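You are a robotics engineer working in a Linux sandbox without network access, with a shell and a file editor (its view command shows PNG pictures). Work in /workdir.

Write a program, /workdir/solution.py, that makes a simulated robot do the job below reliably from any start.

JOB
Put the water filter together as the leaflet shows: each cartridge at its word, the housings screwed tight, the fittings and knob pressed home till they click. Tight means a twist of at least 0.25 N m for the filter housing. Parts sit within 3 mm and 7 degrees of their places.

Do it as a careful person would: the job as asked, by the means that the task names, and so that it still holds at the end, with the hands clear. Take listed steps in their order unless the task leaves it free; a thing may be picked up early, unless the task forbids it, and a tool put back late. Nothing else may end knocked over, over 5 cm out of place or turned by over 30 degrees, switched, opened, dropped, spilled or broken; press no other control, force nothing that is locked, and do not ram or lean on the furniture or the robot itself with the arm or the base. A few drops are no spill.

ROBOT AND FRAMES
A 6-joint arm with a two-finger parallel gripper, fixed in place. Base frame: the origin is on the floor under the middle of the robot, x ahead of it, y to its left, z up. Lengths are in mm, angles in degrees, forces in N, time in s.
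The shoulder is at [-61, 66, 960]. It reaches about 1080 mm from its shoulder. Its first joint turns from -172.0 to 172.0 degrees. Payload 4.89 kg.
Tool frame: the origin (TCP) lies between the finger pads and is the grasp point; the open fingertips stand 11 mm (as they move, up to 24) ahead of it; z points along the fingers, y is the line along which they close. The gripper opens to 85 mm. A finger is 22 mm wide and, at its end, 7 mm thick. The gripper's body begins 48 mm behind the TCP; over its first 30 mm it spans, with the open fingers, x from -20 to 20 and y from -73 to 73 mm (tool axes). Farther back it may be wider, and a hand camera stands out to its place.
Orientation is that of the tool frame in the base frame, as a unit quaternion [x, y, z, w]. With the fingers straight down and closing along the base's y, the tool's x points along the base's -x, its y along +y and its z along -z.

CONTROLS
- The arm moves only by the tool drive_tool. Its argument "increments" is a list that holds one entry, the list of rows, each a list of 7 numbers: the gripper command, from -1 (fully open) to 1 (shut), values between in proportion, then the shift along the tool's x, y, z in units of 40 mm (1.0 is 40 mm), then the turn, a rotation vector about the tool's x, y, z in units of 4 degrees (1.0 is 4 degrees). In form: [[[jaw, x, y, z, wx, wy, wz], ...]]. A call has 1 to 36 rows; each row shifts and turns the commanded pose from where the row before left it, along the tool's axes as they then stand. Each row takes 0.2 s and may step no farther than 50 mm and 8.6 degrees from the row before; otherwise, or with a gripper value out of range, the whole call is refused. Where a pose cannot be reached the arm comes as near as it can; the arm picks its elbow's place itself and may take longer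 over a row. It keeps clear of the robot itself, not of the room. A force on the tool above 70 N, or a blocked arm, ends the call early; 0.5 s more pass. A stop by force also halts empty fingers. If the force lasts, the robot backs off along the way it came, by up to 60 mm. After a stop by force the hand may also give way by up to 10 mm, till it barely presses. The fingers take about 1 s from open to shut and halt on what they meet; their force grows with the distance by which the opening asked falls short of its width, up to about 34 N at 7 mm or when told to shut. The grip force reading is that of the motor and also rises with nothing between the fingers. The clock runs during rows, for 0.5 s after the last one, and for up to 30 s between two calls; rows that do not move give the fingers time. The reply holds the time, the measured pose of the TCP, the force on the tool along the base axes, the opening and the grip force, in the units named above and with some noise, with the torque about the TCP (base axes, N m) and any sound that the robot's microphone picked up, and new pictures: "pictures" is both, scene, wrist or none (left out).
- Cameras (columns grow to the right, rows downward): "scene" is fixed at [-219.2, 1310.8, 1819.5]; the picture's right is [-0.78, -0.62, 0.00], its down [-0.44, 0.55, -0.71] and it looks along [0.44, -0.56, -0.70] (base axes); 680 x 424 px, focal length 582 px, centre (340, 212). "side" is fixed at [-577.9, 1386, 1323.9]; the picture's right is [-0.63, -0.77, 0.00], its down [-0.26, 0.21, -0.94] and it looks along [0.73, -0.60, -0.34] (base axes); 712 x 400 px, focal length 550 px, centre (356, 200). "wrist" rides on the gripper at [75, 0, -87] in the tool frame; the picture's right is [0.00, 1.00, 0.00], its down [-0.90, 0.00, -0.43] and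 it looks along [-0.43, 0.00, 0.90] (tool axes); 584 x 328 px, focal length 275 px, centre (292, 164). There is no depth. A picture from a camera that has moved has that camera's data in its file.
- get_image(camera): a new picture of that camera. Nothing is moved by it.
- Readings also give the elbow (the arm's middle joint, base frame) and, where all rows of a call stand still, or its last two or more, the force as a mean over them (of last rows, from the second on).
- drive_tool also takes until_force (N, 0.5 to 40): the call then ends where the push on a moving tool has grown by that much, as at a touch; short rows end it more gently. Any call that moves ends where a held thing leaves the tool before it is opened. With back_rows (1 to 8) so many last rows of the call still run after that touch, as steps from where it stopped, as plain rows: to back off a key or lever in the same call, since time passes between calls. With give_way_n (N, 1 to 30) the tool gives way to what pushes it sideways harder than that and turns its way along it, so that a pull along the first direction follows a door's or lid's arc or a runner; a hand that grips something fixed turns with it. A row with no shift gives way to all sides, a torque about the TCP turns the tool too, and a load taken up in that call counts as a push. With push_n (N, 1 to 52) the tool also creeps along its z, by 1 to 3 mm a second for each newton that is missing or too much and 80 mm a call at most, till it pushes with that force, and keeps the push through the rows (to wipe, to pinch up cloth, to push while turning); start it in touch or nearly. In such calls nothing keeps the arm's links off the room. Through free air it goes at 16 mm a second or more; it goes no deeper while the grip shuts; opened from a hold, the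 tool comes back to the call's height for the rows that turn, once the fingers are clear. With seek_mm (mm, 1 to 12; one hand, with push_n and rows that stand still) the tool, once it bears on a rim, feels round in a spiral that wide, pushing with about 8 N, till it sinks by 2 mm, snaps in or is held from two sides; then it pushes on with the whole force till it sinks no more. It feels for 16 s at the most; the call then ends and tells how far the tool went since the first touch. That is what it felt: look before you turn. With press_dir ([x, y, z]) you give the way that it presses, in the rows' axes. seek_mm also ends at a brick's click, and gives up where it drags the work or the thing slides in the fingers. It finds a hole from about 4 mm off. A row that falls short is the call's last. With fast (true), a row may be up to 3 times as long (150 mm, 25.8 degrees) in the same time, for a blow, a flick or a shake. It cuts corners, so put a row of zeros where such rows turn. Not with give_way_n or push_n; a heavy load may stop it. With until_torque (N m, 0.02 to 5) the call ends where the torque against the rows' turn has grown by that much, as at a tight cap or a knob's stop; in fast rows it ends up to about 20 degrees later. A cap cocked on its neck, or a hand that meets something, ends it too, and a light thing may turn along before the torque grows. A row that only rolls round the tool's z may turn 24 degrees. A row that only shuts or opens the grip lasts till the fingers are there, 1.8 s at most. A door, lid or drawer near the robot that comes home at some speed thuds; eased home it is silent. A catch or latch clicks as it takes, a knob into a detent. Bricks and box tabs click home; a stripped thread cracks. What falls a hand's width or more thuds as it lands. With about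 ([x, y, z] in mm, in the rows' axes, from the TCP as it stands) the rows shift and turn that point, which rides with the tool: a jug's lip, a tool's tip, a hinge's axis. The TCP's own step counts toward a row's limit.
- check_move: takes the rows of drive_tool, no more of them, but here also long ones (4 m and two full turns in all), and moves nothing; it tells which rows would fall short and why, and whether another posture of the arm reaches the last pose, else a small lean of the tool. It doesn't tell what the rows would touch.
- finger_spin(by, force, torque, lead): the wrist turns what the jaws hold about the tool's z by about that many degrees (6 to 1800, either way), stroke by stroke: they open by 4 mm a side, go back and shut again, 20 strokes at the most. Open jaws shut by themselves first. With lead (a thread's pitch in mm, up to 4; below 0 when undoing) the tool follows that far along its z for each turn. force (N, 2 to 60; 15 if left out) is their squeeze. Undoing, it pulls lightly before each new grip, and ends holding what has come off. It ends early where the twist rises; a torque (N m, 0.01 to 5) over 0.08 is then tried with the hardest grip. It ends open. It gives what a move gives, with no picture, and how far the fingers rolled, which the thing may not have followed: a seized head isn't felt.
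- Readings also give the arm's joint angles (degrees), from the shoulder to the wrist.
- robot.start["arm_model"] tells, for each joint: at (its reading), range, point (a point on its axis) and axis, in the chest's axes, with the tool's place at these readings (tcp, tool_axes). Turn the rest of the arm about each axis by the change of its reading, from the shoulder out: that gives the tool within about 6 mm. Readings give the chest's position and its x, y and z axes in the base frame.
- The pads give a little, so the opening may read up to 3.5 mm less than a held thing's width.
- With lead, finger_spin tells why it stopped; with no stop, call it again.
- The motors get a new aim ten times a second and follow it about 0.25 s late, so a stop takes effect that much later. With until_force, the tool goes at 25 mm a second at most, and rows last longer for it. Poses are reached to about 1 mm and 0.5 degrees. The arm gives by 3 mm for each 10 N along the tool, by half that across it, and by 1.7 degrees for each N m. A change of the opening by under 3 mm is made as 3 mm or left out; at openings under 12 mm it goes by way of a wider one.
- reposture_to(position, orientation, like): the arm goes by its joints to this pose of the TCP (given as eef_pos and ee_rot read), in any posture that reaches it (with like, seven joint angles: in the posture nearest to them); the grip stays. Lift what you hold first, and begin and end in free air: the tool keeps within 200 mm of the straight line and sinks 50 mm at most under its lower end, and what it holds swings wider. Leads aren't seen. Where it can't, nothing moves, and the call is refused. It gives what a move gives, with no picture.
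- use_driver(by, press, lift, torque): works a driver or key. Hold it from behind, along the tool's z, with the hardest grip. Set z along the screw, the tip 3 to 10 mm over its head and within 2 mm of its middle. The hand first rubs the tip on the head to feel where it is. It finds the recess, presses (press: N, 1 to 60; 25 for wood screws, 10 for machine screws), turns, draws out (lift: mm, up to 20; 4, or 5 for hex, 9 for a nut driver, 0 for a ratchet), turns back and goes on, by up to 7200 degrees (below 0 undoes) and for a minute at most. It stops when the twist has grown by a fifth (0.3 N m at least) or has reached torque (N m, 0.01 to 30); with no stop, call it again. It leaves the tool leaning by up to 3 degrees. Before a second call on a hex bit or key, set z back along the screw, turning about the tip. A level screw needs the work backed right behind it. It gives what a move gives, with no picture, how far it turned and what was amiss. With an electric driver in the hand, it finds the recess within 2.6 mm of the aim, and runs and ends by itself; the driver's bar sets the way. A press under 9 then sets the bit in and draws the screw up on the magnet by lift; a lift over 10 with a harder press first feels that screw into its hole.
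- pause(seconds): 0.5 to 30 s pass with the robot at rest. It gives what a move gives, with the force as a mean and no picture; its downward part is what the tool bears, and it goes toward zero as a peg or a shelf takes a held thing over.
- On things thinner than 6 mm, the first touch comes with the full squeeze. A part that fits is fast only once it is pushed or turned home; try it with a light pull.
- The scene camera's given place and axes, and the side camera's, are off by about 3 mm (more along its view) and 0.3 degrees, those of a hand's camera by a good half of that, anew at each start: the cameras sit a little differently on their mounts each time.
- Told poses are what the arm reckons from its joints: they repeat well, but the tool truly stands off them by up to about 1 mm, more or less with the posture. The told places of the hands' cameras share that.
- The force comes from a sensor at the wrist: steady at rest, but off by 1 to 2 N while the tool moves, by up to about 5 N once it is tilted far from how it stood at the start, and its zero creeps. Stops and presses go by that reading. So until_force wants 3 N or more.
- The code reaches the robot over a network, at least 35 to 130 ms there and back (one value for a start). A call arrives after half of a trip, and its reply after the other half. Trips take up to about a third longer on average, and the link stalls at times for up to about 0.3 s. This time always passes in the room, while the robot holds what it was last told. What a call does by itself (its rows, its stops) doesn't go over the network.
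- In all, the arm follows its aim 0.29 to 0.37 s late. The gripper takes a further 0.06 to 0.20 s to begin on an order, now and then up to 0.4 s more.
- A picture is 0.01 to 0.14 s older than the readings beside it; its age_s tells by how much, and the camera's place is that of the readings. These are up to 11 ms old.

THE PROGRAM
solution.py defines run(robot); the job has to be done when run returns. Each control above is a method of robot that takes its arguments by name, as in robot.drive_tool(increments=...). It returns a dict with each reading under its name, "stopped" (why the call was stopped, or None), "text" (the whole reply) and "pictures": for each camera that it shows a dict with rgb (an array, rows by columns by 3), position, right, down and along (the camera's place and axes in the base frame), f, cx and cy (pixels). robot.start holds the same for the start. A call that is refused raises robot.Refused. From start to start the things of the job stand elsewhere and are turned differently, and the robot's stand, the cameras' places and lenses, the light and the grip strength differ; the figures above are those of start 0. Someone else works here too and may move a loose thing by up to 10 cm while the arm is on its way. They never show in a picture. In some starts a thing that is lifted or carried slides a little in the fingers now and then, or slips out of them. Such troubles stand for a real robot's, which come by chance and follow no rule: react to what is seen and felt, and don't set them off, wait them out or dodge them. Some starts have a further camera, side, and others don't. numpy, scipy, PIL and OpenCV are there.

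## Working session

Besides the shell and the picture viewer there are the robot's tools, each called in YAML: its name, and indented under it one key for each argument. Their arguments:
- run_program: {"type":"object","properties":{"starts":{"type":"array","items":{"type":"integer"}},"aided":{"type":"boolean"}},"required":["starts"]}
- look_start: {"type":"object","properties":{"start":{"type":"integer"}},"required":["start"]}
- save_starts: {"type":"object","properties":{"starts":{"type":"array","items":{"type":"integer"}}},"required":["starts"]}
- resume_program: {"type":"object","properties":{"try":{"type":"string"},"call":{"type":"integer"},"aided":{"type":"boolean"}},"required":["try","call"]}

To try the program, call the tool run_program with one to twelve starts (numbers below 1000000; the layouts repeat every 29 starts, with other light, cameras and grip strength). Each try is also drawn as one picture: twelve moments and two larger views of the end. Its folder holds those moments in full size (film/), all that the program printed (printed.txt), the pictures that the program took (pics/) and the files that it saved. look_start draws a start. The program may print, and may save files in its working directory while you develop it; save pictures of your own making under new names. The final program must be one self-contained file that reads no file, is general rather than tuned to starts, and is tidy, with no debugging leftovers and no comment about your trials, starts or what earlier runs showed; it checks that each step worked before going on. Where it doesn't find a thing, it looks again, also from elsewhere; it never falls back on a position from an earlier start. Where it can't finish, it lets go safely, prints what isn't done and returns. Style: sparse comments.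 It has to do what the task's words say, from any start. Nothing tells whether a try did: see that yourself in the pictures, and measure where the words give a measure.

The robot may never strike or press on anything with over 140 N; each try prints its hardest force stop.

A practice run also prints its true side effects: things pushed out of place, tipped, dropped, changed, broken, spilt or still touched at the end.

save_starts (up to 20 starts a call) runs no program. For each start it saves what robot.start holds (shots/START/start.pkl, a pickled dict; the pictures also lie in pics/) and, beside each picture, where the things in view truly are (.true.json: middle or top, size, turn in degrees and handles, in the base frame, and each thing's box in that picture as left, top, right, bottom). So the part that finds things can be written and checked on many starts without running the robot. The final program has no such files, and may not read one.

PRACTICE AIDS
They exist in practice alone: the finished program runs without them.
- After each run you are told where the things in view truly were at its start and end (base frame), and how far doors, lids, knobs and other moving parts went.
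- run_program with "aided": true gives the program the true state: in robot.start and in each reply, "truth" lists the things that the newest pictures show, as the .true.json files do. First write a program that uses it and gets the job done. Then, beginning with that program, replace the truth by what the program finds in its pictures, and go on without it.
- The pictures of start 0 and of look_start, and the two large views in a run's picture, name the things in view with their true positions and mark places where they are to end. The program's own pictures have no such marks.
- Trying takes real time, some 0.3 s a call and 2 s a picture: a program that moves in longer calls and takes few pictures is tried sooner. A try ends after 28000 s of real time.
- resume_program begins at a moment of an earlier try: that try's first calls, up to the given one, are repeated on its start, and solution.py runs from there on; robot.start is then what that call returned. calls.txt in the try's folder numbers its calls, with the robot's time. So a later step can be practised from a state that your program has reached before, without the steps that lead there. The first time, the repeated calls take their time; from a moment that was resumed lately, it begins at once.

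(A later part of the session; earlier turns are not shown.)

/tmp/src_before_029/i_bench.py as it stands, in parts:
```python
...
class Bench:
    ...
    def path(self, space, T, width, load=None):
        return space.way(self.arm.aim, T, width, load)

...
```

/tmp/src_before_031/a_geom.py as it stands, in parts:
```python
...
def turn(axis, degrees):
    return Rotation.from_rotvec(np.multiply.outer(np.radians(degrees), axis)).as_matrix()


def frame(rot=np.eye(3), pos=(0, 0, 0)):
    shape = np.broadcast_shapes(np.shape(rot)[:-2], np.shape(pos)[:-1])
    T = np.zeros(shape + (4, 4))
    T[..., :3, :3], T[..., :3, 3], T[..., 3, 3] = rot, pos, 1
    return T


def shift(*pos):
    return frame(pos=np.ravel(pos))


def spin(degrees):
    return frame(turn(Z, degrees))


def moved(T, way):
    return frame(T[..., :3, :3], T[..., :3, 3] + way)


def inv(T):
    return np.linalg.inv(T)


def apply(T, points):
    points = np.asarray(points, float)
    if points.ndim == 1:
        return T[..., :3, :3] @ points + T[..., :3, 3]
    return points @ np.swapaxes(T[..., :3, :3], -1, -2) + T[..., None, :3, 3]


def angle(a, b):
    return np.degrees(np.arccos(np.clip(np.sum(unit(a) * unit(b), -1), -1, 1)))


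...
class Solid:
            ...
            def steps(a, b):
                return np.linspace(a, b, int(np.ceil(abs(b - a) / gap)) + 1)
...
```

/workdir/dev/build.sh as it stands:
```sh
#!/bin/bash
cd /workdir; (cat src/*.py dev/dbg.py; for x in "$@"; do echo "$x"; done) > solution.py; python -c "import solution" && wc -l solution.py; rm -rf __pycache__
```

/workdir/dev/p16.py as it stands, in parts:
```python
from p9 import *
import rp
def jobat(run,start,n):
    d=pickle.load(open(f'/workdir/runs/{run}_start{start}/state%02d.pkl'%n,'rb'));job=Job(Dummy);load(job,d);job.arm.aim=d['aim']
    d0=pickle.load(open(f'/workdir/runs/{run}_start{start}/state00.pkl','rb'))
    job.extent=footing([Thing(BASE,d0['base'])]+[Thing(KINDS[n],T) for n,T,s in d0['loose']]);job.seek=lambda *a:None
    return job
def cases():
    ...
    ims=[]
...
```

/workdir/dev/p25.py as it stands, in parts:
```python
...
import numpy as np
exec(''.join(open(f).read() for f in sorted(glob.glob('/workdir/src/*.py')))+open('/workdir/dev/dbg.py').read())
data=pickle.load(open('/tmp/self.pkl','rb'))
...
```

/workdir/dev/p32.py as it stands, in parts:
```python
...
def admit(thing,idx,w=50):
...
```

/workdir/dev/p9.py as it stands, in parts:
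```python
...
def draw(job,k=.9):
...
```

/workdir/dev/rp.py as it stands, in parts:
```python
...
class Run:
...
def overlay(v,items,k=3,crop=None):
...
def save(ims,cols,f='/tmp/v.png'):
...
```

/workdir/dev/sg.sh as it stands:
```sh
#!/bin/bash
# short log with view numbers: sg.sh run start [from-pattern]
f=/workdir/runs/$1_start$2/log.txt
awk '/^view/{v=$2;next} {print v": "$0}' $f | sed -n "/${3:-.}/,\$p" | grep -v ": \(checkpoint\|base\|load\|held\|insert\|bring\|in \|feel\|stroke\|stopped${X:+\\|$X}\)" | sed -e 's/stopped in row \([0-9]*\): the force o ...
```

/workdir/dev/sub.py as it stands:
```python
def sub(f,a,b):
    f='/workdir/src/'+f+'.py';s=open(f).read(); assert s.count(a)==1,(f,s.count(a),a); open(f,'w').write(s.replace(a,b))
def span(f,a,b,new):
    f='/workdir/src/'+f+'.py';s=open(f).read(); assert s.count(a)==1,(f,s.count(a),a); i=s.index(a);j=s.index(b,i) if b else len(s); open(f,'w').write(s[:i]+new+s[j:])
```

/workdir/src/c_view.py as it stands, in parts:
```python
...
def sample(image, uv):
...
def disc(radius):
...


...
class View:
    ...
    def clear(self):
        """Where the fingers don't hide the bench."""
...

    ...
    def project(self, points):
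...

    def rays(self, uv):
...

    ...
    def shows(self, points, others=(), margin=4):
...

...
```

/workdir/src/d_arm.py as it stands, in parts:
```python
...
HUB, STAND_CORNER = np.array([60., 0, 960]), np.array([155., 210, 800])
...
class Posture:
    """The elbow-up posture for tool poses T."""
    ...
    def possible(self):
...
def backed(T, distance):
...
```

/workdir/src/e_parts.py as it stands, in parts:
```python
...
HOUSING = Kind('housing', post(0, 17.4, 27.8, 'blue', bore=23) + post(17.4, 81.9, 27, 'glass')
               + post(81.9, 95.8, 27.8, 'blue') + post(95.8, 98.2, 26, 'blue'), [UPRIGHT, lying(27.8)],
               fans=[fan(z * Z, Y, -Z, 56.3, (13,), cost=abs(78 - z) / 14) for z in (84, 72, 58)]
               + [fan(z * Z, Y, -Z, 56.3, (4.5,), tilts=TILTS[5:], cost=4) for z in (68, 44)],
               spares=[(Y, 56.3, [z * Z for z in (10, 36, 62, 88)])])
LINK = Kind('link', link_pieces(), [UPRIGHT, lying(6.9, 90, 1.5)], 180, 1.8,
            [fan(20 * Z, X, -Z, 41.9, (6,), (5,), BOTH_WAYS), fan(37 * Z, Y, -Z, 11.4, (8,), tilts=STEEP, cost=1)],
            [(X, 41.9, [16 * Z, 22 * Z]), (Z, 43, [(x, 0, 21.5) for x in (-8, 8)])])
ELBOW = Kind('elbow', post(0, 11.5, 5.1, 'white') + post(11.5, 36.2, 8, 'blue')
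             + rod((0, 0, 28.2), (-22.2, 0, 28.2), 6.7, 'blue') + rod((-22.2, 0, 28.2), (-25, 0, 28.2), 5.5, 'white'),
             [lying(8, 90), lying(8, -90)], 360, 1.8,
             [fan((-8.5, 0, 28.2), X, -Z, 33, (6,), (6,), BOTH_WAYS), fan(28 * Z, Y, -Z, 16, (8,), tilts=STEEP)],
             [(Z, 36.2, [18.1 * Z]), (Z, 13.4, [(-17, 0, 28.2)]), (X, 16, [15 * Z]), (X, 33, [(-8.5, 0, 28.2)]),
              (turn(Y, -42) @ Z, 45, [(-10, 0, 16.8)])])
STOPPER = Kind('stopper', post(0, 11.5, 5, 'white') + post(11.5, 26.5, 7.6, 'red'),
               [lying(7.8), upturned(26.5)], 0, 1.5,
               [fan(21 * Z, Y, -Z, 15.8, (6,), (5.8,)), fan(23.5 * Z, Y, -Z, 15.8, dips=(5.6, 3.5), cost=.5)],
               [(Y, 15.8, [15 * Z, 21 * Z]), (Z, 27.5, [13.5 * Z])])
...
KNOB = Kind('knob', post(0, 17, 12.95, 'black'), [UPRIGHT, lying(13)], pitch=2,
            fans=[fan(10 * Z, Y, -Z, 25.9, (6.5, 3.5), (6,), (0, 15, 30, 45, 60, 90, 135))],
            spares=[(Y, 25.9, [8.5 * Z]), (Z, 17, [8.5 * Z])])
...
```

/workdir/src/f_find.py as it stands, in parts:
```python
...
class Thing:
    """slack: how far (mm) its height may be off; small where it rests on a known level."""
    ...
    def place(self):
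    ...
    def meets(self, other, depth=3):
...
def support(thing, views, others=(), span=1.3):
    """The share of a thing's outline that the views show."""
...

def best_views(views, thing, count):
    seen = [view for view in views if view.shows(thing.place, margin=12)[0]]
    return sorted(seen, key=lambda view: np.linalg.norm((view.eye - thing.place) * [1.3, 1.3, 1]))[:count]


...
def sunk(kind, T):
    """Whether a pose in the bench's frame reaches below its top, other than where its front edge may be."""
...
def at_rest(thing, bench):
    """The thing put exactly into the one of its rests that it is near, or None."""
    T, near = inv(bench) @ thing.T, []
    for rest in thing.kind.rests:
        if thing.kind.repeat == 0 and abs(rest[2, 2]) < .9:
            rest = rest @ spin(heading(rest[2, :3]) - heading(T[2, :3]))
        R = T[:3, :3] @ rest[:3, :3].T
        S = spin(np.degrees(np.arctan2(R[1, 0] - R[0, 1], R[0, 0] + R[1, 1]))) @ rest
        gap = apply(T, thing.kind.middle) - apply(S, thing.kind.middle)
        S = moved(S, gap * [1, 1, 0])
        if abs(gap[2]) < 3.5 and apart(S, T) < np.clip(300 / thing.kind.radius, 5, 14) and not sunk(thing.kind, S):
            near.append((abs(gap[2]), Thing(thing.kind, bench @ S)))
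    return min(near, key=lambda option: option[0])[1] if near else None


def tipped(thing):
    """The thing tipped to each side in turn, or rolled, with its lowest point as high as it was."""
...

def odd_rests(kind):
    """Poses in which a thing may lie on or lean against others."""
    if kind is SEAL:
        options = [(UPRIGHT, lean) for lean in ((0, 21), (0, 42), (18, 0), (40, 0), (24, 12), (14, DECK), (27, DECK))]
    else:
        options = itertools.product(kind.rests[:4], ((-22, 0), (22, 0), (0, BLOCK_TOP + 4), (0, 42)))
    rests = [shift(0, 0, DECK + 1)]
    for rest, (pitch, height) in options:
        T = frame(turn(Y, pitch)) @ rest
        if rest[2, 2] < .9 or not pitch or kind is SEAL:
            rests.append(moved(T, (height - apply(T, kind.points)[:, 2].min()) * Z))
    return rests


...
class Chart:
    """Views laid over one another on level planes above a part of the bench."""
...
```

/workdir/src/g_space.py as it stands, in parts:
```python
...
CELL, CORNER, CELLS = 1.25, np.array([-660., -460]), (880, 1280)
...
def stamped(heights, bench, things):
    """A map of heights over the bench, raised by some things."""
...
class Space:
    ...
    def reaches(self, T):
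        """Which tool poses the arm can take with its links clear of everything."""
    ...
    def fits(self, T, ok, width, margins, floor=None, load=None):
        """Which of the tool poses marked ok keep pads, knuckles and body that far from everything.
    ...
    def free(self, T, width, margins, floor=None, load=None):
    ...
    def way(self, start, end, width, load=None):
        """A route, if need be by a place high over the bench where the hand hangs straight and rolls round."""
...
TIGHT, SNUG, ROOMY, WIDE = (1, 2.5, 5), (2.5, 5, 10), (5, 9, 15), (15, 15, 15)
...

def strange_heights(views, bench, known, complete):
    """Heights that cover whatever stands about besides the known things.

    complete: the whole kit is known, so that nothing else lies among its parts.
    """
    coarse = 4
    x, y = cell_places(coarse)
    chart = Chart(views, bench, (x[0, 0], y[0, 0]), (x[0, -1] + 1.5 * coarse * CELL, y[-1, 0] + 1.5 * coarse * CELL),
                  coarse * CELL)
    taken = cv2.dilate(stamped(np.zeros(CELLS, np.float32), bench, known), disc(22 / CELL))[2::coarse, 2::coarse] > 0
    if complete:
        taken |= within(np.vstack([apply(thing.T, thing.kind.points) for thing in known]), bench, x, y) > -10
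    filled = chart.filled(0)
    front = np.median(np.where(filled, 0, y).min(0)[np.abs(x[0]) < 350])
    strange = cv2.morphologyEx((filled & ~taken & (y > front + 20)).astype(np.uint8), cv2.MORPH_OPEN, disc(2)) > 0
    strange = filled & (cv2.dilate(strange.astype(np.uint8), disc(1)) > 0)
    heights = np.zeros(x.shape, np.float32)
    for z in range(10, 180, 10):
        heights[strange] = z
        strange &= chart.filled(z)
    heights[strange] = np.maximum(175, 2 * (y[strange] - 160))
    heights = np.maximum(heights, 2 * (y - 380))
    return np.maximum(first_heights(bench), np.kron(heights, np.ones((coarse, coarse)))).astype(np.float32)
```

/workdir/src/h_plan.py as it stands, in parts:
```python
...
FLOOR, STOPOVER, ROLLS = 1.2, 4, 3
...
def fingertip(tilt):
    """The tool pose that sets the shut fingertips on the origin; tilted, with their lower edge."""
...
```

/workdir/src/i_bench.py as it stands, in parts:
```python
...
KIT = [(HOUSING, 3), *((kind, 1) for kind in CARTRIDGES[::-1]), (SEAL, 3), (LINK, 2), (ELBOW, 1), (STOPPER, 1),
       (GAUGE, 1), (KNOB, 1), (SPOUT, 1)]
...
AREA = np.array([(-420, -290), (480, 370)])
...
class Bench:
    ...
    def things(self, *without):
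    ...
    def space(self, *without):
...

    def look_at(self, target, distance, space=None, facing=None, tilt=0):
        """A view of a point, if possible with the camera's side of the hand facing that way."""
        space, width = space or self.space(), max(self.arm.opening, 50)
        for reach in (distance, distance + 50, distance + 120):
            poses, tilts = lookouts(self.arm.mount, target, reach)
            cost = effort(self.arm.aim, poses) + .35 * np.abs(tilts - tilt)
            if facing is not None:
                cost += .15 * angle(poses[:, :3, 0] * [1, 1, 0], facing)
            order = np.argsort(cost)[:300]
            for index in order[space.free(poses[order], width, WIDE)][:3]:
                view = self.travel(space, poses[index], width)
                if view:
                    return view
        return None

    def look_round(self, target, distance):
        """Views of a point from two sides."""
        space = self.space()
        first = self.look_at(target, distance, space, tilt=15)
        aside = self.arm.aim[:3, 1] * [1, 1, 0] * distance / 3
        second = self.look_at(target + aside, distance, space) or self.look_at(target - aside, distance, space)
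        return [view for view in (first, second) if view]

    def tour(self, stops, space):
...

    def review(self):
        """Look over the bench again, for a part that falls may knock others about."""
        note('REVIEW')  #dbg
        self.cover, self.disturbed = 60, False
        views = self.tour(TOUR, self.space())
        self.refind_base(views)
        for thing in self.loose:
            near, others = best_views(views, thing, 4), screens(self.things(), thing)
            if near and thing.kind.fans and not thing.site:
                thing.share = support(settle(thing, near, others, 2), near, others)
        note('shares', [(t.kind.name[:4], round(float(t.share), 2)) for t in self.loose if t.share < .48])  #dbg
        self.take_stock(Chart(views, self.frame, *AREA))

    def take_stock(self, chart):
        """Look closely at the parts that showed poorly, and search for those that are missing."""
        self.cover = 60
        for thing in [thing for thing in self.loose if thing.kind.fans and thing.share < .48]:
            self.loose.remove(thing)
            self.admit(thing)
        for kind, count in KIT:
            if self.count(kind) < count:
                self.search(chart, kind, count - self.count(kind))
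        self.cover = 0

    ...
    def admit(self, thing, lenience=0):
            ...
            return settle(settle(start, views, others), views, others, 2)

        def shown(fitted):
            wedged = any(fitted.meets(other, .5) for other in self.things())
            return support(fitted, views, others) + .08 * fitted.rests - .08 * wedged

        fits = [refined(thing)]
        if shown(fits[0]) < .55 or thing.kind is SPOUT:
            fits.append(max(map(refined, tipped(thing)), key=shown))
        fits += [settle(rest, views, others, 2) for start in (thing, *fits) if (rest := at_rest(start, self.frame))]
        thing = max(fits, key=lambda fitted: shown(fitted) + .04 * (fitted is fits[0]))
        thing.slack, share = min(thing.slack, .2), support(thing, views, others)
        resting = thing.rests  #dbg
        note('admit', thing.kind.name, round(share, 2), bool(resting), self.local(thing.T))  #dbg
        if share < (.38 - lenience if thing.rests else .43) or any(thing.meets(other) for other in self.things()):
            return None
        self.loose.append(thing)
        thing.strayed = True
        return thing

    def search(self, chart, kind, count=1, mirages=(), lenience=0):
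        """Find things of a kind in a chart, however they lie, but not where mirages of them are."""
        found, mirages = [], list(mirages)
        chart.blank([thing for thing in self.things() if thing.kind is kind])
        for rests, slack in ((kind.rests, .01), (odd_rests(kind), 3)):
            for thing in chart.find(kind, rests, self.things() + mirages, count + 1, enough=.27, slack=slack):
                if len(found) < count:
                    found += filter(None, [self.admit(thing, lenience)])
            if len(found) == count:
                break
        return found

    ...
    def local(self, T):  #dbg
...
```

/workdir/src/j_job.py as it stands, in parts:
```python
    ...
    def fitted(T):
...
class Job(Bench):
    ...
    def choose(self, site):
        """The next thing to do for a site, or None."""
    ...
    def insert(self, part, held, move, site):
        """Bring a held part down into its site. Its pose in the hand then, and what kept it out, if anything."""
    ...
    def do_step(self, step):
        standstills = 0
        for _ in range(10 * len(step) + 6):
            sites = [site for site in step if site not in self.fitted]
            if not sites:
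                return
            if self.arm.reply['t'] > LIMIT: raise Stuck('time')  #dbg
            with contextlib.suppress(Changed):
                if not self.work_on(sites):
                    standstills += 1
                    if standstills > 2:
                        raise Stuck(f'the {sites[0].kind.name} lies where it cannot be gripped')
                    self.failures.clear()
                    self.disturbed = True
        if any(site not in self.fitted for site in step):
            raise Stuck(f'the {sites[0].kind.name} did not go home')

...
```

```bash
cd /workdir; cat > /tmp/ed1.py <<'EOF'
import sys; sys.path.insert(0,'/workdir/dev')
from sub import *
sub('i_bench','''    def review(self):
        """Look''','''    def review(self, lenience=0):
        """Look''')
sub('i_bench','''        self.take_stock(Chart(views, self.frame, *AREA))

    def take_stock(self, chart):''','''        self.take_stock(Chart(views, self.frame, *AREA), lenience)

    def take_stock(self, chart, lenience=0):''')
sub('i_bench','''            self.admit(thing)
        for kind, count in KIT:
            if self.count(kind) < count:
                self.search(chart, kind, count - self.count(kind))''','''            self.admit(thing, lenience)
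        for kind, count in KIT:
            if self.count(kind) < count:
                self.search(chart, kind, count - self.count(kind), lenience=lenience)''')
sub('i_bench','''        if share < (.38 - lenience if thing.rests else .43) or any(thing.meets(other) for other in self.things()):
            return None
        self.loose.append(thing)
        thing.strayed = True
        return thing
''','''        shadowy = thing.kind is KNOB and np.mean([brightness(thing, view) for view in views]) > .62
        if share + lenience < (.38 if thing.rests else .43) + .13 * shadowy:
            return None
        if any(thing.meets(other) for other in self.things()):
            return None
        self.loose.append(thing)
        thing.strayed, self.strange = True, explained(self.strange, self.frame, thing)
        return thing
''')
sub('i_bench','''            fits.append(max(map(refined, tipped(thing)), key=shown))
''','''            fits.append(max(map(refined, tipped(thing)), key=shown))
        if shown(fits[-1]) < .6:
            fits += sorted(map(refined, tumbled(thing, views)), key=shown)[-2:]
''')
sub('i_bench','''            wedged = any(fitted.meets(other, .5) for other in self.things())
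            return support(fitted, views, others) + .08 * fitted.rests - .08 * wedged
''','''            wedged = any(fitted.meets(other, .5) for other in self.things())
            low = sunk(fitted.kind, inv(self.frame) @ fitted.T)
            return support(fitted, views, others) + .08 * fitted.rests - .08 * wedged - .15 * low
''')
sub('f_find','''def best_views(''','''def brightness(thing, view):
    """How bright a thing shows against what lies around it. Something black is darker than a shadow."""
    middle = view.project(thing.place)
    spokes = view.project(apply(thing.T, thing.kind.points)) - middle
    ring = 1.5 * np.linalg.norm(spokes, axis=1).max() * (turn(Z, np.arange(0, 360, 6)) @ X)[:, :2]
    return np.median(sample(view.light, middle + .8 * spokes)) / np.median(sample(view.light, middle + ring))


def best_views(''')
sub('f_find','''    T, near = inv(bench) @ thing.T, []
''','''    T, near = inv(bench) @ thing.T, []
    if thing.kind is KNOB and T[2, 2] < -.5:
        T = T @ KNOB.end_for_end
''')
sub('f_find','''def odd_rests(kind):''','''def tumbled(thing, views, count=30):
    """A small coloured thing in those of all its turns in which it best covers the patch of its colour."""
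    kind = thing.kind
    tone = {ELBOW: 'blue', STOPPER: 'red', LINK: 'green'}.get(kind)
    if not tone or len(views) < 2:
        return []
    points = kind.points[kind.points[:, 2] > 11.6]
    points = np.random.default_rng(0).permutation(points)[:150]
    patches, A, b = [], .01 * np.eye(3), .01 * thing.place
    for view in views:
        _, labels = cv2.connectedComponents((view.tones[tone] > 127).astype(np.uint8))
        under = sample(labels.astype(np.float32), np.rint(view.project(apply(thing.T, points)))).astype(int)
        if not under.any():
            return []
        patches.append(labels == np.bincount(under[under > 0]).argmax())
        ray = view.rays(np.argwhere(patches[-1]).mean(0)[::-1])
        across = np.eye(3) - np.outer(ray, ray)
        A, b = A + across, b + across @ view.eye
    R = Rotation.random(4000, random_state=0).as_matrix()
    poses, costs = frame(R, np.linalg.solve(A, b) - R @ points.mean(0)), 0
    for view, patch in zip(views, patches):
        uv = view.project(apply(poses, points)).astype(np.float32)
        costs += sample(ndimage.distance_transform_edt(~patch).astype(np.float32), uv).mean(1)
        rim = np.argwhere(patch & ~ndimage.binary_erosion(patch))[::3, ::-1].astype(np.float32)
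        costs += np.mean([np.linalg.norm(uv - pixel, axis=-1).min(1) for pixel in rim], 0)
    return [Thing(kind, T, 3) for T in poses[np.argsort(costs)[:count]]]


def odd_rests(kind):''')
sub('g_space','''def strange_heights(''','''def explained(heights, bench, thing):
    """Heights of strange things, less those that have turned out to be this thing."""
    own = stamped(np.zeros(CELLS, np.float32), bench, [thing])
    if np.mean(heights[own > 0] > 0) < .5:
        return heights
    return np.where((cv2.dilate(own, disc(22 / CELL)) > 0) & (heights < own.max() + 50), 0, heights)


def strange_heights(''')
sub('j_job','''                    self.failures.clear()
                    self.disturbed = True
''','''                    self.failures.clear()
                    self.review(.04 * standstills)
''')
sub('i_bench','''    def look_at(self, target, distance, space=None, facing=None, tilt=0):
        """A view of a point, if possible with the camera's side of the hand facing that way."""''','''    def look_at(self, target, distance, space=None, facing=None, tilt=0, unlike=None):
        """A view of a point; if possible with the camera's side of the hand facing that way, or unlike another view."""''')
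sub('i_bench','''            order = np.argsort(cost)[:300]
''','''            if unlike is not None:
                cost += .6 * np.maximum(28 - angle(apply(poses, self.arm.mount[:3, 3]) - target, unlike.eye - target), 0)
            order = np.argsort(cost)[:300]
''')
sub('i_bench','''        aside = self.arm.aim[:3, 1] * [1, 1, 0] * distance / 3
        second = self.look_at(target + aside, distance, space) or self.look_at(target - aside, distance, space)
        return [view for view in (first, second) if view]
''','''        second = first and self.look_at(target, distance, space, tilt=15, unlike=first)
        return [view for view in (first, second) if view]
''')
EOF
python3 /tmp/ed1.py; dev/build.sh; cat dev/p9.py | head -30; cat dev/t6.py | head -20; grep -n "def angle" -A4 src/a_geom.py; grep -n "def apply" -A6 src/a_geom.py; cd dev; X=confirm W=170 ./sg.sh 038 1006 | tail -42
```

```text
2639 solution.py
from p1 import *
def draw(job,k=.9):
    H=job.space().heights; x0,y0=((np.array([-480,-300])-CORNER)/CELL).astype(int); x1,y1=((np.array([520,400])-CORNER)/CELL).astype(int)
    im=cv2.applyColorMap(np.clip(H[y0:y1,x0:x1]*1.7,0,255).astype(np.uint8),cv2.COLORMAP_TURBO)
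    hub=apply(inv(job.frame),HUB); c=((hub[:2]-CORNER)/CELL-[x0,y0]).astype(int)
    for r in (300,800,900): cv2.circle(im,tuple(c),int(r/CELL),(255,255,255),1)
    return cv2.resize(im[::-1],None,fx=k,fy=k,interpolation=cv2.INTER_AREA)
if __name__=='__main__':
    import rp
    ims=[]
    for n in eval(sys.argv[1]):
        job=plan_all(n); im=draw(job,.75).copy(); cv2.putText(im,str(n),(3,14),0,.5,(0,255,255),1); ims.append(im)
        print('hub',apply(inv(job.frame),HUB).round(),[(t.kind.name[:4],apply(inv(job.frame),t.place).round().tolist(),round(float(np.hypot(*(t.place-HUB)[:2])))) for t in job.loose if t.kind is HOUSING])
    rp.save(ims,2)
from lib import *
import json
from PIL import Image
def pic(f):
    d=json.load(open(f+'.json'));d['rgb']=np.array(Image.open(f+'.png').convert('RGB'));return d
if __name__=='__main__':
    p=pic('runs/018_start61/pics/000_wrist');v=View(p,MOUNT);B=find_base([View(pic('runs/018_start61/pics/'+n)) for n in ('000_scene','000_side')])
    sp=Space(B,np.maximum(first_heights(B),np.clip((cell_places()[1] - 110) * 2.5, 175, 420)).astype('f'))
    poses,tilts=lookouts(MOUNT,apply(B,(420,150,0)),370)
    cost=effort(v.tool,poses)+.35*tilts+.15*angle(poses[:,:3,0]*[1,1,0],-B[:3,1]);o=np.argsort(cost)[:300];o=o[sp.free(poses[o],85,WIDE)]
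    path=np.array(sp.route(v.tool,poses[o[0]],85));P=Posture(path)
    print(np.c_[path[:,:3,3],P.angles,P.span,P.run])
    print(View(pic('runs/018_start61/pics/001_wrist'),MOUNT).tool,path[-1])
55:def angle(a, b):
56-    return np.degrees(np.arccos(np.clip(np.sum(unit(a) * unit(b), -1), -1, 1)))
57-
58-
59-def apart(A, B):
48:def apply(T, points):
49-    points = np.asarray(points, float)
50-    if points.ndim == 1:
51-        return T[..., :3, :3] @ points + T[..., :3, 3]
52-    return points @ np.swapaxes(T[..., :3, :3], -1, -2) + T[..., None, :3, 3]
53-
54-
58: DONE housing 394.6
58: CARRY housing ([-282. , -138, -0]) t 0 y 0.3) to ([86, 32, 40]) t 0 y 0.0) seated cost 1.5 gape 74.3 tilts [0. 0]
60: pick housing short 1.4 None opening 55.7 56.3 F [0.33 -0.05 0.5 ]
63: seated housing 0.59 1 [0. 0.9 0.5 0. ]
64: seated housing 0.75 1 [0.1 0.8 0.8 0. ]
65: seated housing 0.57 1 [0. 0.9 0.6 0. ]
65: DONE housing 489.2
65: CARRY link ([199, 154, 0]) t 0 y 141.5) to ([-54, -42, 28]) t 0 y 180.0) seated cost 5.3 gape 53.9 tilts [0. 0]
67: pick link short 1.2 None opening 42.0 41.9 F [0.32 0.34 -0]
70: seated link 0.48 1 [0. 0.7 0.4 0]
71: seated link 0.57 1 [0.1 0.7 0.4 1]
71: press 34 [0.1 -1.3 1] F@17 [0.2 0.7 2] []
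72: seated link 0.48 1 [0.1 0.1 0.5 1]
72: DONE link 526.0
72: CARRY link ([358, -41, 0]) t 0 y 26.2) to ([54, -42, 28]) t 0 y 0.0) seated cost 2.3 gape 59.9 tilts [0. 0]
74: pick link short 2.1 None opening 42.0 41.9 F [0.23 0.34 0]
77: seated link 0.48 1 [0.1 0.6 0.3 0]
78: seated link 0.54 1 [0.1 0.1 0.5 0]
78: press 34 [-0.2 -1.2 1] F@15 [0.6 0.5 2] []
79: seated link 0.49 1 [0.1 0. 0.5 0]
79: DONE link 560.4
79: CARRY stopper ([200. , -162, 7]) t 90 y -36.9) to ([175, -154, 7]) t 89 y 45.6) aside cost 14.0 gape 33.8 tilts [0. 0]
81: pick stopper short 1.2 None opening 16.1 15.8 F [0.05 0.58 0]
84: CARRY stopper ([179, -159, 7]) t 89 y 45.1) to ([-100, -42, 28]) t 0 y 90.0) seated cost 7.2 gape 33.8 tilts [45. 45]
86: pick stopper short 0.1 None opening 16.1 15.8 F [-1.1 1.83 0.2 ]
89: seated stopper 0.51 1 [0.1 1.6 0.4 0. ]
90: seated stopper 0.47 1 [0. 2.4 0.1 0. ]
90: press 26 [0.3 0.2 1] F@14 [0.3 1.3 1] [heard: snap]
91: seated stopper 0.48 1 [0. 1. 0.2 0. ]
91: DONE stopper 624.2
91: CARRY elbow ([342, 43, 8]) t 90 y -76.0) to ([-130, -42, 28]) t 0 y 135.0) seated cost 19.8 gape 45.0 tilts [30. 60]
92: pick elbow short 2.4 None opening 33.1 33 F [1.24 0.22 0]
93: dropped stopped in row 7: the held thing left the tool; the commanded pose is now the measured one 0.0 [heard: snap]
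93: seek elbow [122.3 -559.7 872]
97: admit elbow 0.46 False ([318, -70, -4]) t 34 y -137.6)
97: REVIEW
107: shares [(elbo, 0.37)]
109: admit elbow 0.6 False ([320, -72. , -16]) t 26 y -118.0)
109: REVIEW
119: shares []
119: REVIEW
129: shares []
```

```bash
cd /workdir/dev; ls ../runs/038_start1006/*.pkl | tail -2; cat > p35.py <<'EOF'
from p16 import *
import time
job=jobat('038',1006,12)
print([(t.kind.name,job.local(t.T)[0]) for t in job.loose])
job.loose=[t for t in job.loose if t.kind is not ELBOW]
r=rp.Run('038',1006,12)
truth=np.array([131,-512,757.])
for i in range(94,130):
    if i in r.map:
        v=r.view(i,50)
        if v.shows(truth)[0]: print(i,round(np.linalg.norm(v.eye-truth)),round(float(angle(v.eye-truth,r.view(108).eye-truth))),end='; ')
print()
def admit(thing,idx,w=50):
    job.look_round=lambda *a:[r.view(i,w) for i in idx]
    t=time.time(); k=job.admit(thing)
    if k:
        job.loose.remove(k); print(idx,k.place.round(),job.local(k.T),k.rests,round(support(k,[r.view(i,w) for i in idx]),2),round(time.time()-t,1))
        return k
    print(idx,None)
ims=[]
for idx in eval(sys.argv[1]):
    k=admit(Thing(ELBOW,job.base.T@shift(320,-72,-16)@spin(-118)@frame(turn(Y,26))),idx)
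    if k: ims+=[rp.overlay(r.view(i,50),[(ELBOW.solid,k.T,(0,255,255))],4,(300,300)) for i in idx]
rp.save(ims,4)
EOF
OMP_NUM_THREADS=1 python3 p35.py "[(96,97),(108,109)]"
```

```text
../runs/038_start1006/state11.pkl
../runs/038_start1006/state12.pkl
[('leaflet', array([-24.1, 207.3,   0.3])), ('block', array([230.1,  21. ,   0.2])), ('rack', array([ -81.2, -163.9,   -0.2])), ('elbow', array([342.6,  43.7,   8.3])), ('gauge', array([ 100.5, -151.1,   -0.1])), ('knob', array([ 291.3, -164.3,   -0. ])), ('spout', array([258.5, 283.7,  12.9]))]
94 318 5; 96 202 16; 97 203 20; 99 368 30; 100 360 10; 103 433 26; 108 206 0; 109 221 27; 111 369 30; 112 360 10; 115 433 26; 121 368 30; 122 361 10; 125 433 26; 
(96, 97) [ 131. -513.  759.] (array([299.3, -51.3,  35.1]), 'tilt', 145.7, 'yaw', -119.6) False 0.85 16.1
(108, 109) [ 131. -512.  757.] (array([299.4, -51.9,  33.7]), 'tilt', 144.8, 'yaw', -118.5) False 0.84 15.1
```

```bash
cd /workdir/dev; cat >> p35.py <<'EOF'
job.loose.append(k)
site=job.steps[4][1]
t=time.time(); a=job.choose(site); print(a and (a.func.__name__, a.args[1].cost, a.args[1].width, a.args[1].firm),time.time()-t)
EOF
OMP_NUM_THREADS=1 python3 p35.py "[(108,109)]"; head -21 p32.py > /tmp/p32b.py; cp /tmp/p32b.py p36.py; OMP_NUM_THREADS=1 python3 p36.py; tail -3 log.txt
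```

```text
[('leaflet', array([-24.1, 207.3,   0.3])), ('block', array([230.1,  21. ,   0.2])), ('rack', array([ -81.2, -163.9,   -0.2])), ('elbow', array([342.6,  43.7,   8.3])), ('gauge', array([ 100.5, -151.1,   -0.1])), ('knob', array([ 291.3, -164.3,   -0. ])), ('spout', array([258.5, 283.7,  12.9]))]
94 318 5; 96 202 16; 97 203 20; 99 368 30; 100 360 10; 103 433 26; 108 206 0; 109 221 27; 111 369 30; 112 360 10; 115 433 26; 121 368 30; 122 361 10; 125 433 26; 
(108, 109) [ 131. -512.  757.] (array([299.4, -51.9,  33.7]), 'tilt', 144.8, 'yaw', -118.5) False 0.84 16.5
('carry', np.float64(24.19952789500184), np.int64(16), np.False_) 2.149578332901001
[('leaflet', (array([ 34.5, 166.1,  -0.1]), 'tilt', 0.0, 'yaw', -1.7)), ('block', (array([243.3, -11.6,   0.1]), 'tilt', 0.0, 'yaw', 178.5)), ('rack', (array([ -47.6, -157.2,    0. ]), 'tilt', 0.0, 'yaw', 168.3)), ('knob', (array([-115. , -143.5,   13. ]), 'tilt', 90.0, 'yaw', 165.7))]
((array([ 132. , -181.4,    0.1]), 'tilt', 0.0, 'yaw', 95.7), True)
None
((array([ 243.4, -148.8,    9. ]), 'tilt', 82.6, 'yaw', -171.1), False)
knob False <lib.Move object at 0x7fbdecea6f90>
spout True <lib.Move object at 0x7fbdece92d50>
functools.partial(<bound method Job.carry of <lib.Job object at 0x7fbdecea5160>>, <lib.Thing object at 0x7fbdead2a7b0>, <lib.Move object at 0x7fbdece93110>)
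40 [4.74 5.16 5.22 5.78 6.94 7.13 7.36 7.44]
admit knob 0.59 True (array([ 132. , -181.4,    0.1]), 'tilt', 0.0, 'yaw', 95.7)
admit spout 0.33 False (array([ 243.9, -148.7,    7.7]), 'tilt', 82.0, 'yaw', -171.1)
admit spout 0.44 False (array([ 243.4, -148.8,    9. ]), 'tilt', 82.6, 'yaw', -171.1)
```

```bash
cd /workdir/dev; X=confirm W=170 ./sg.sh 038 1002 | tail -16; ls ../runs/038_start1002/*.pkl | tail -1; sed -n '/^class Posture/,/^def orientation/p' ../src/d_arm.py | head -60
```

```text
109: opening: 67.5
109: grasp_force: 0.1
109: joint angles: [-95, 34, 0, 62, 78, 91, -5]
109: elbow: [45, -239, 1310]
109: joints allow a turn about the tools z of: [180, -170]
109: chest position: [-0, 0, 959]
109: chest axes: [[1, -0, 0], [0, 1, 0], [-0, 0, 1]] [[-0. 1. 0. 126]
109: [0.95 0. 0.32 -650]
109: [0.32 0. -0.95 1004]
109: [0. 0. 0. 1. ]] [[-0.01 1. -0. 127.3 ]
109: [0.95 0.01 0.32 -655.7 ]
109: [0.32 0. -0.95 1004.2 ]
109: [0. 0. 0. 1. ]]
119: shares []
119: REVIEW
129: shares []
../runs/038_start1002/state08.pkl
class Posture:
    """The elbow-up posture for tool poses T."""

    def __init__(self, T):
        self.T = T
        self.centre = T[..., :3, 3] - HAND * T[..., :3, 2]
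        w = self.centre - HUB
        rho = np.maximum(np.hypot(w[..., 0], w[..., 1]), SIDESTEP + 1)
        slew = heading(w) - np.degrees(np.arcsin(SIDESTEP / rho))
        R = turn(Z, slew)
        M = np.swapaxes(R, -1, -2) @ T[..., :3, :3] @ DOWN
        pitch = np.arctan2(M[..., 0, 2], M[..., 2, 2])
        self.angles = np.stack([slew, np.degrees(pitch), -np.degrees(np.arcsin(np.clip(M[..., 1, 2], -1, 1))),
                                np.degrees(np.arctan2(M[..., 1, 0], M[..., 1, 1]))], -1)
        self.out, self.side = R[..., 0], R[..., 1]
        self.run = np.sqrt(rho ** 2 - SIDESTEP ** 2) - WRIST * np.cos(pitch)
        self.rise = w[..., 2] + WRIST * np.sin(pitch)
        self.span = np.hypot(self.run, self.rise)

    def links(self):
        """Points along the forearm, then along the wrist."""
        span = np.clip(self.span, 60, UPPER_ARM + FOREARM)
        lift = np.arctan2(self.rise, self.run) + np.arccos(
            np.clip((UPPER_ARM ** 2 + span ** 2 - FOREARM ** 2) / (2 * UPPER_ARM * span), -1, 1))
        elbow = HUB + UPPER_ARM * (np.cos(lift)[..., None] * self.out + np.sin(lift)[..., None] * Z)
        end = HUB + self.run[..., None] * self.out + self.rise[..., None] * Z
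        knee = end + SIDESTEP * self.side
        points = [elbow + t * (end - elbow) for t in np.linspace(0, 1, 9)]
        points += [end + t * (knee - end) for t in (.33, .66, 1)]
        points += [knee + t * (self.centre - knee) for t in (-.2, .5, 1)]
        return np.stack(points + [self.centre - 20 * self.T[..., :3, 2]], -2)

    def possible(self):
        slew, pitch, yaw, roll = np.moveaxis(self.angles, -1, 0)
        parts = apply(self.T, [(0, 0, 0), (0, 0, -80), (70, 0, -100), (0, 0, -150)])
        links = self.links
        gap = np.linalg.norm(parts[..., None, :] - links[..., None, :9, :], axis=-1).min((-1, -2))
        points = np.concatenate([links, links[..., :1, :] - 30 * self.out[..., None, :], parts], -2)
        girth = np.where(np.isin(np.arange(points.shape[-2]), range(2, 6)), 72, 92) + 150 * (points[..., 2] > MAST_HEAD)
        from_mast = (np.linalg.norm(points[..., :2] - MAST, axis=-1) - girth).min(-1)
        from_stand = np.linalg.norm(np.maximum(np.abs(links) - STAND_CORNER, 0), axis=-1).min(-1)
        forearm = links[..., 8, :] - links[..., 0, :]
        bend = np.degrees(np.arctan2((forearm * self.out).sum(-1), forearm[..., 2])) % 360 - pitch
        return ((self.span < 812) & (self.span > 190) & (self.run > 140) & (np.abs(slew) < 125) & (bend < 269)
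                & (pitch > -100) & (pitch < 85) & (np.abs(yaw) < 68) & (np.abs(roll) < 170)
                & (gap > 118) & (from_mast > 0) & (from_stand > 72))


def orientation(angles):
```

```bash
cd /workdir/dev; grep -n "admit\|CARRY\|seek\|roll\|confirm hous" ../runs/038_start1002/log.txt | tail -12 | cut -c1-200; cat > p37.py <<'EOF'
from p16 import *
job=jobat('038',1002,8)
for t in job.loose: print(t.kind.name,job.local(t.T),round(np.hypot(*(t.place-HUB)[:2])))
EOF
python3 p37.py; head -12 ../src/d_arm.py; grep -n "1002" -A3 ../runs/038_start1002/printed.txt | head
```

```text
247:confirm housing 0.62 [-2.5  4.7 -0. ] 0.2
248:CARRY housing (array([-288.3,  -54.8,   27.6]), 'tilt', 89.9, 'yaw', 45.7) to (array([-0., 32., 40.]), 'tilt', 0.0, 'yaw', 120.0) seated cost 3.9 gape 74.3 tilts [38. 52.]
250:confirm housing 0.72 [ 0.2 -0.1 -0. ] 0.0
252:confirm housing 0.61 [ 0.   0.3 -0. ] 0.0
278:CARRY housing (array([-266.2,  219.6,   28. ]), 'tilt', 89.9, 'yaw', -146.4) to (array([-290.5,  -49. ,   27.6]), 'tilt', 89.9, 'yaw', 45.6) aside cost 25.3 gape 74.3 tilts [30.  0.]
280:confirm housing 0.65 [ 0.2 -0.1 -0. ] 0.1
282:confirm housing 0.0 [-5. -6.  0.] 0.2
283:seek housing [ 851.34 -658.81  768.14]
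288:admit housing 0.64 True (array([-280.3,  266.3,   28.3]), 'tilt', 90.1, 'yaw', -151.5)
289:CARRY housing (array([-302.5, -140.6,   -0.4]), 'tilt', 0.1, 'yaw', 0.6) to (array([-86.,  32.,  40.]), 'tilt', 0.0, 'yaw', 15.0) seated cost 1.5 gape 74.3 tilts [0. 0.]
291:confirm housing 0.68 [0.5 0.1 0. ] 0.0
293:confirm housing 0.69 [-0.4  0.6  0. ] 0.0
leaflet (array([-18.4, 212.5,   0.5]), 'tilt', 0.1, 'yaw', -1.8) 898
block (array([236.9,  26.5,   0.2]), 'tilt', 0.1, 'yaw', 0.6) 547
rack (array([  11.5, -130. ,   -0.2]), 'tilt', 0.1, 'yaw', 3.6) 582
link (array([ 286.6, -153.1,   -0.2]), 'tilt', 0.1, 'yaw', 27.4) 367
link (array([343.6, -75.5,   0. ]), 'tilt', 0.1, 'yaw', 39.8) 410
elbow (array([269.9, 175.1,   8.6]), 'tilt', 89.9, 'yaw', 67.4) 678
stopper (array([ 40.4, 180.3,   8.3]), 'tilt', 90.1, 'yaw', -144.3) 781
gauge (array([104.1, 111.5,   0.4]), 'tilt', 0.1, 'yaw', 0.6) 688
knob (array([ 173.2, -151.6,   -0.2]), 'tilt', 0.1, 'yaw', 0.6) 442
spout (array([345.7, 126.7,  12.8]), 'tilt', 94.2, 'yaw', -94.3) 536
housing (array([-280.2,  265.5,   28.3]), 'tilt', 90.1, 'yaw', -151.5) 1074


# ---------------------------------------------------------------- the arm

HUB, STAND_CORNER = np.array([60., 0, 960]), np.array([155., 210, 800])
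MAST, MAST_HEAD = np.array([-90., -177]), 1425
UPPER_ARM, FOREARM, SIDESTEP, WRIST, HAND = 425, 392, 134, 100, 242
LINK_GIRTH = 62
DOWN = np.diag([-1., 1, -1])
ROW_SHIFT, ROW_TURN = 47, 8.2
```

```bash
cd /workdir/dev; cat > p37.py <<'EOF'
from p16 import *
job=jobat('038',1002,8)
part=[t for t in job.loose if t.kind is HOUSING][0]
sp=job.space(part); T=part.T; kind=part.kind
print(np.hypot(*(apply(T,[(0,0,0),(0,0,98)])-HUB)[:,:2].T))
radius=27.8
for tilt in (35,45,50,60,65,70,75,80):
  for f in (.25,.6,1,1.4,1.75):
    place=apply(T,f*kind.middle)+.93*radius*Z
    poses=moved(spin(np.arange(0,360,15))@fingertip(tilt),place)
    P=Posture(poses); a=P.possible(); b=sp.reaches(poses); c=sp.free(poses,0,SNUG,FLOOR); d=c&sp.reaches(backed(poses,60))
    print(tilt,f,round(P.span.min()),a.sum(),b.sum(),c.sum(),d.sum(),end=' | ')
  print()
rp.save([draw(job,.8).copy()],1)
EOF
python3 p37.py
```

```text
[1057.91 1092.78]
35 0.25 826 0 0 0 0 | 35 0.6 832 0 0 0 0 | 35 1 839 0 0 0 0 | 35 1.4 847 0 0 0 0 | 35 1.75 854 0 0 0 0 | 
45 0.25 801 1 1 0 0 | 45 0.6 807 1 0 0 0 | 45 1 814 0 0 0 0 | 45 1.4 822 0 0 0 0 | 45 1.75 829 0 0 0 0 | 
50 0.25 793 2 0 0 0 | 50 0.6 799 1 0 0 0 | 50 1 806 1 0 0 0 | 50 1.4 813 0 0 0 0 | 50 1.75 820 0 0 0 0 | 
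60 0.25 784 2 0 0 0 | 60 0.6 790 2 0 0 0 | 60 1 797 1 0 0 0 | 60 1.4 804 1 0 0 0 | 60 1.75 811 1 0 0 0 | 
65 0.25 783 2 0 0 0 | 65 0.6 789 2 0 0 0 | 65 1 797 1 0 0 0 | 65 1.4 804 0 0 0 0 | 65 1.75 811 0 0 0 0 | 
70 0.25 786 1 0 0 0 | 70 0.6 792 0 0 0 0 | 70 1 799 0 0 0 0 | 70 1.4 807 0 0 0 0 | 70 1.75 814 0 0 0 0 | 
75 0.25 792 0 0 0 0 | 75 0.6 798 0 0 0 0 | 75 1 805 0 0 0 0 | 75 1.4 812 0 0 0 0 | 75 1.75 819 0 0 0 0 | 
80 0.25 800 0 0 0 0 | 80 0.6 806 0 0 0 0 | 80 1 813 0 0 0 0 | 80 1.4 821 0 0 0 0 | 80 1.75 827 0 0 0 0 | 
```

View /tmp/v.png

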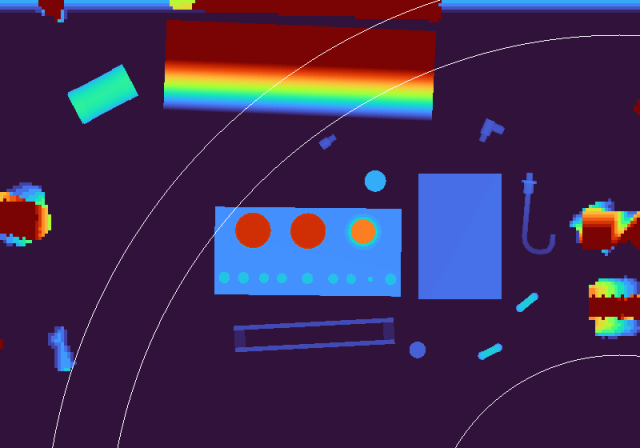

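```bash
cd /workdir; dev/build.sh; dev/final.sh >/tmp/final.out 2>&1; tail -5 /tmp/final.out; dev/build.sh
```

```text
2639 solution.py
unused def __len__
long 1777                 cost += .6 * np.maximum(28 - angle(apply(poses, self.arm.mount[:3, 3]) - target, unlike.eye - target), 0)
undefined set()
2565 solution.py
2639 solution.py
```

```bash
cd /workdir; cat > /tmp/ed1.py <<'EOF'
import sys; sys.path.insert(0,'/workdir/dev')
from sub import *
sub('i_bench','''                cost += .6 * np.maximum(28 - angle(apply(poses, self.arm.mount[:3, 3]) - target, unlike.eye - target), 0)
''','''                eyes = apply(poses, self.arm.mount[:3, 3])
                cost += .6 * np.maximum(28 - angle(eyes - target, unlike.eye - target), 0)
''')
sub('i_bench','''"""A view of a point; if possible with the camera's side of the hand facing that way, or unlike another view."""''','''"""A view of a point; if possible with the camera's side of the hand facing that way, or unlike a view."""''')
EOF
python3 /tmp/ed1.py; dev/final.sh 2>&1 | tail -4; dev/build.sh
```

```text
unused def __len__
undefined set()
2566 solution.py
2640 solution.py
```

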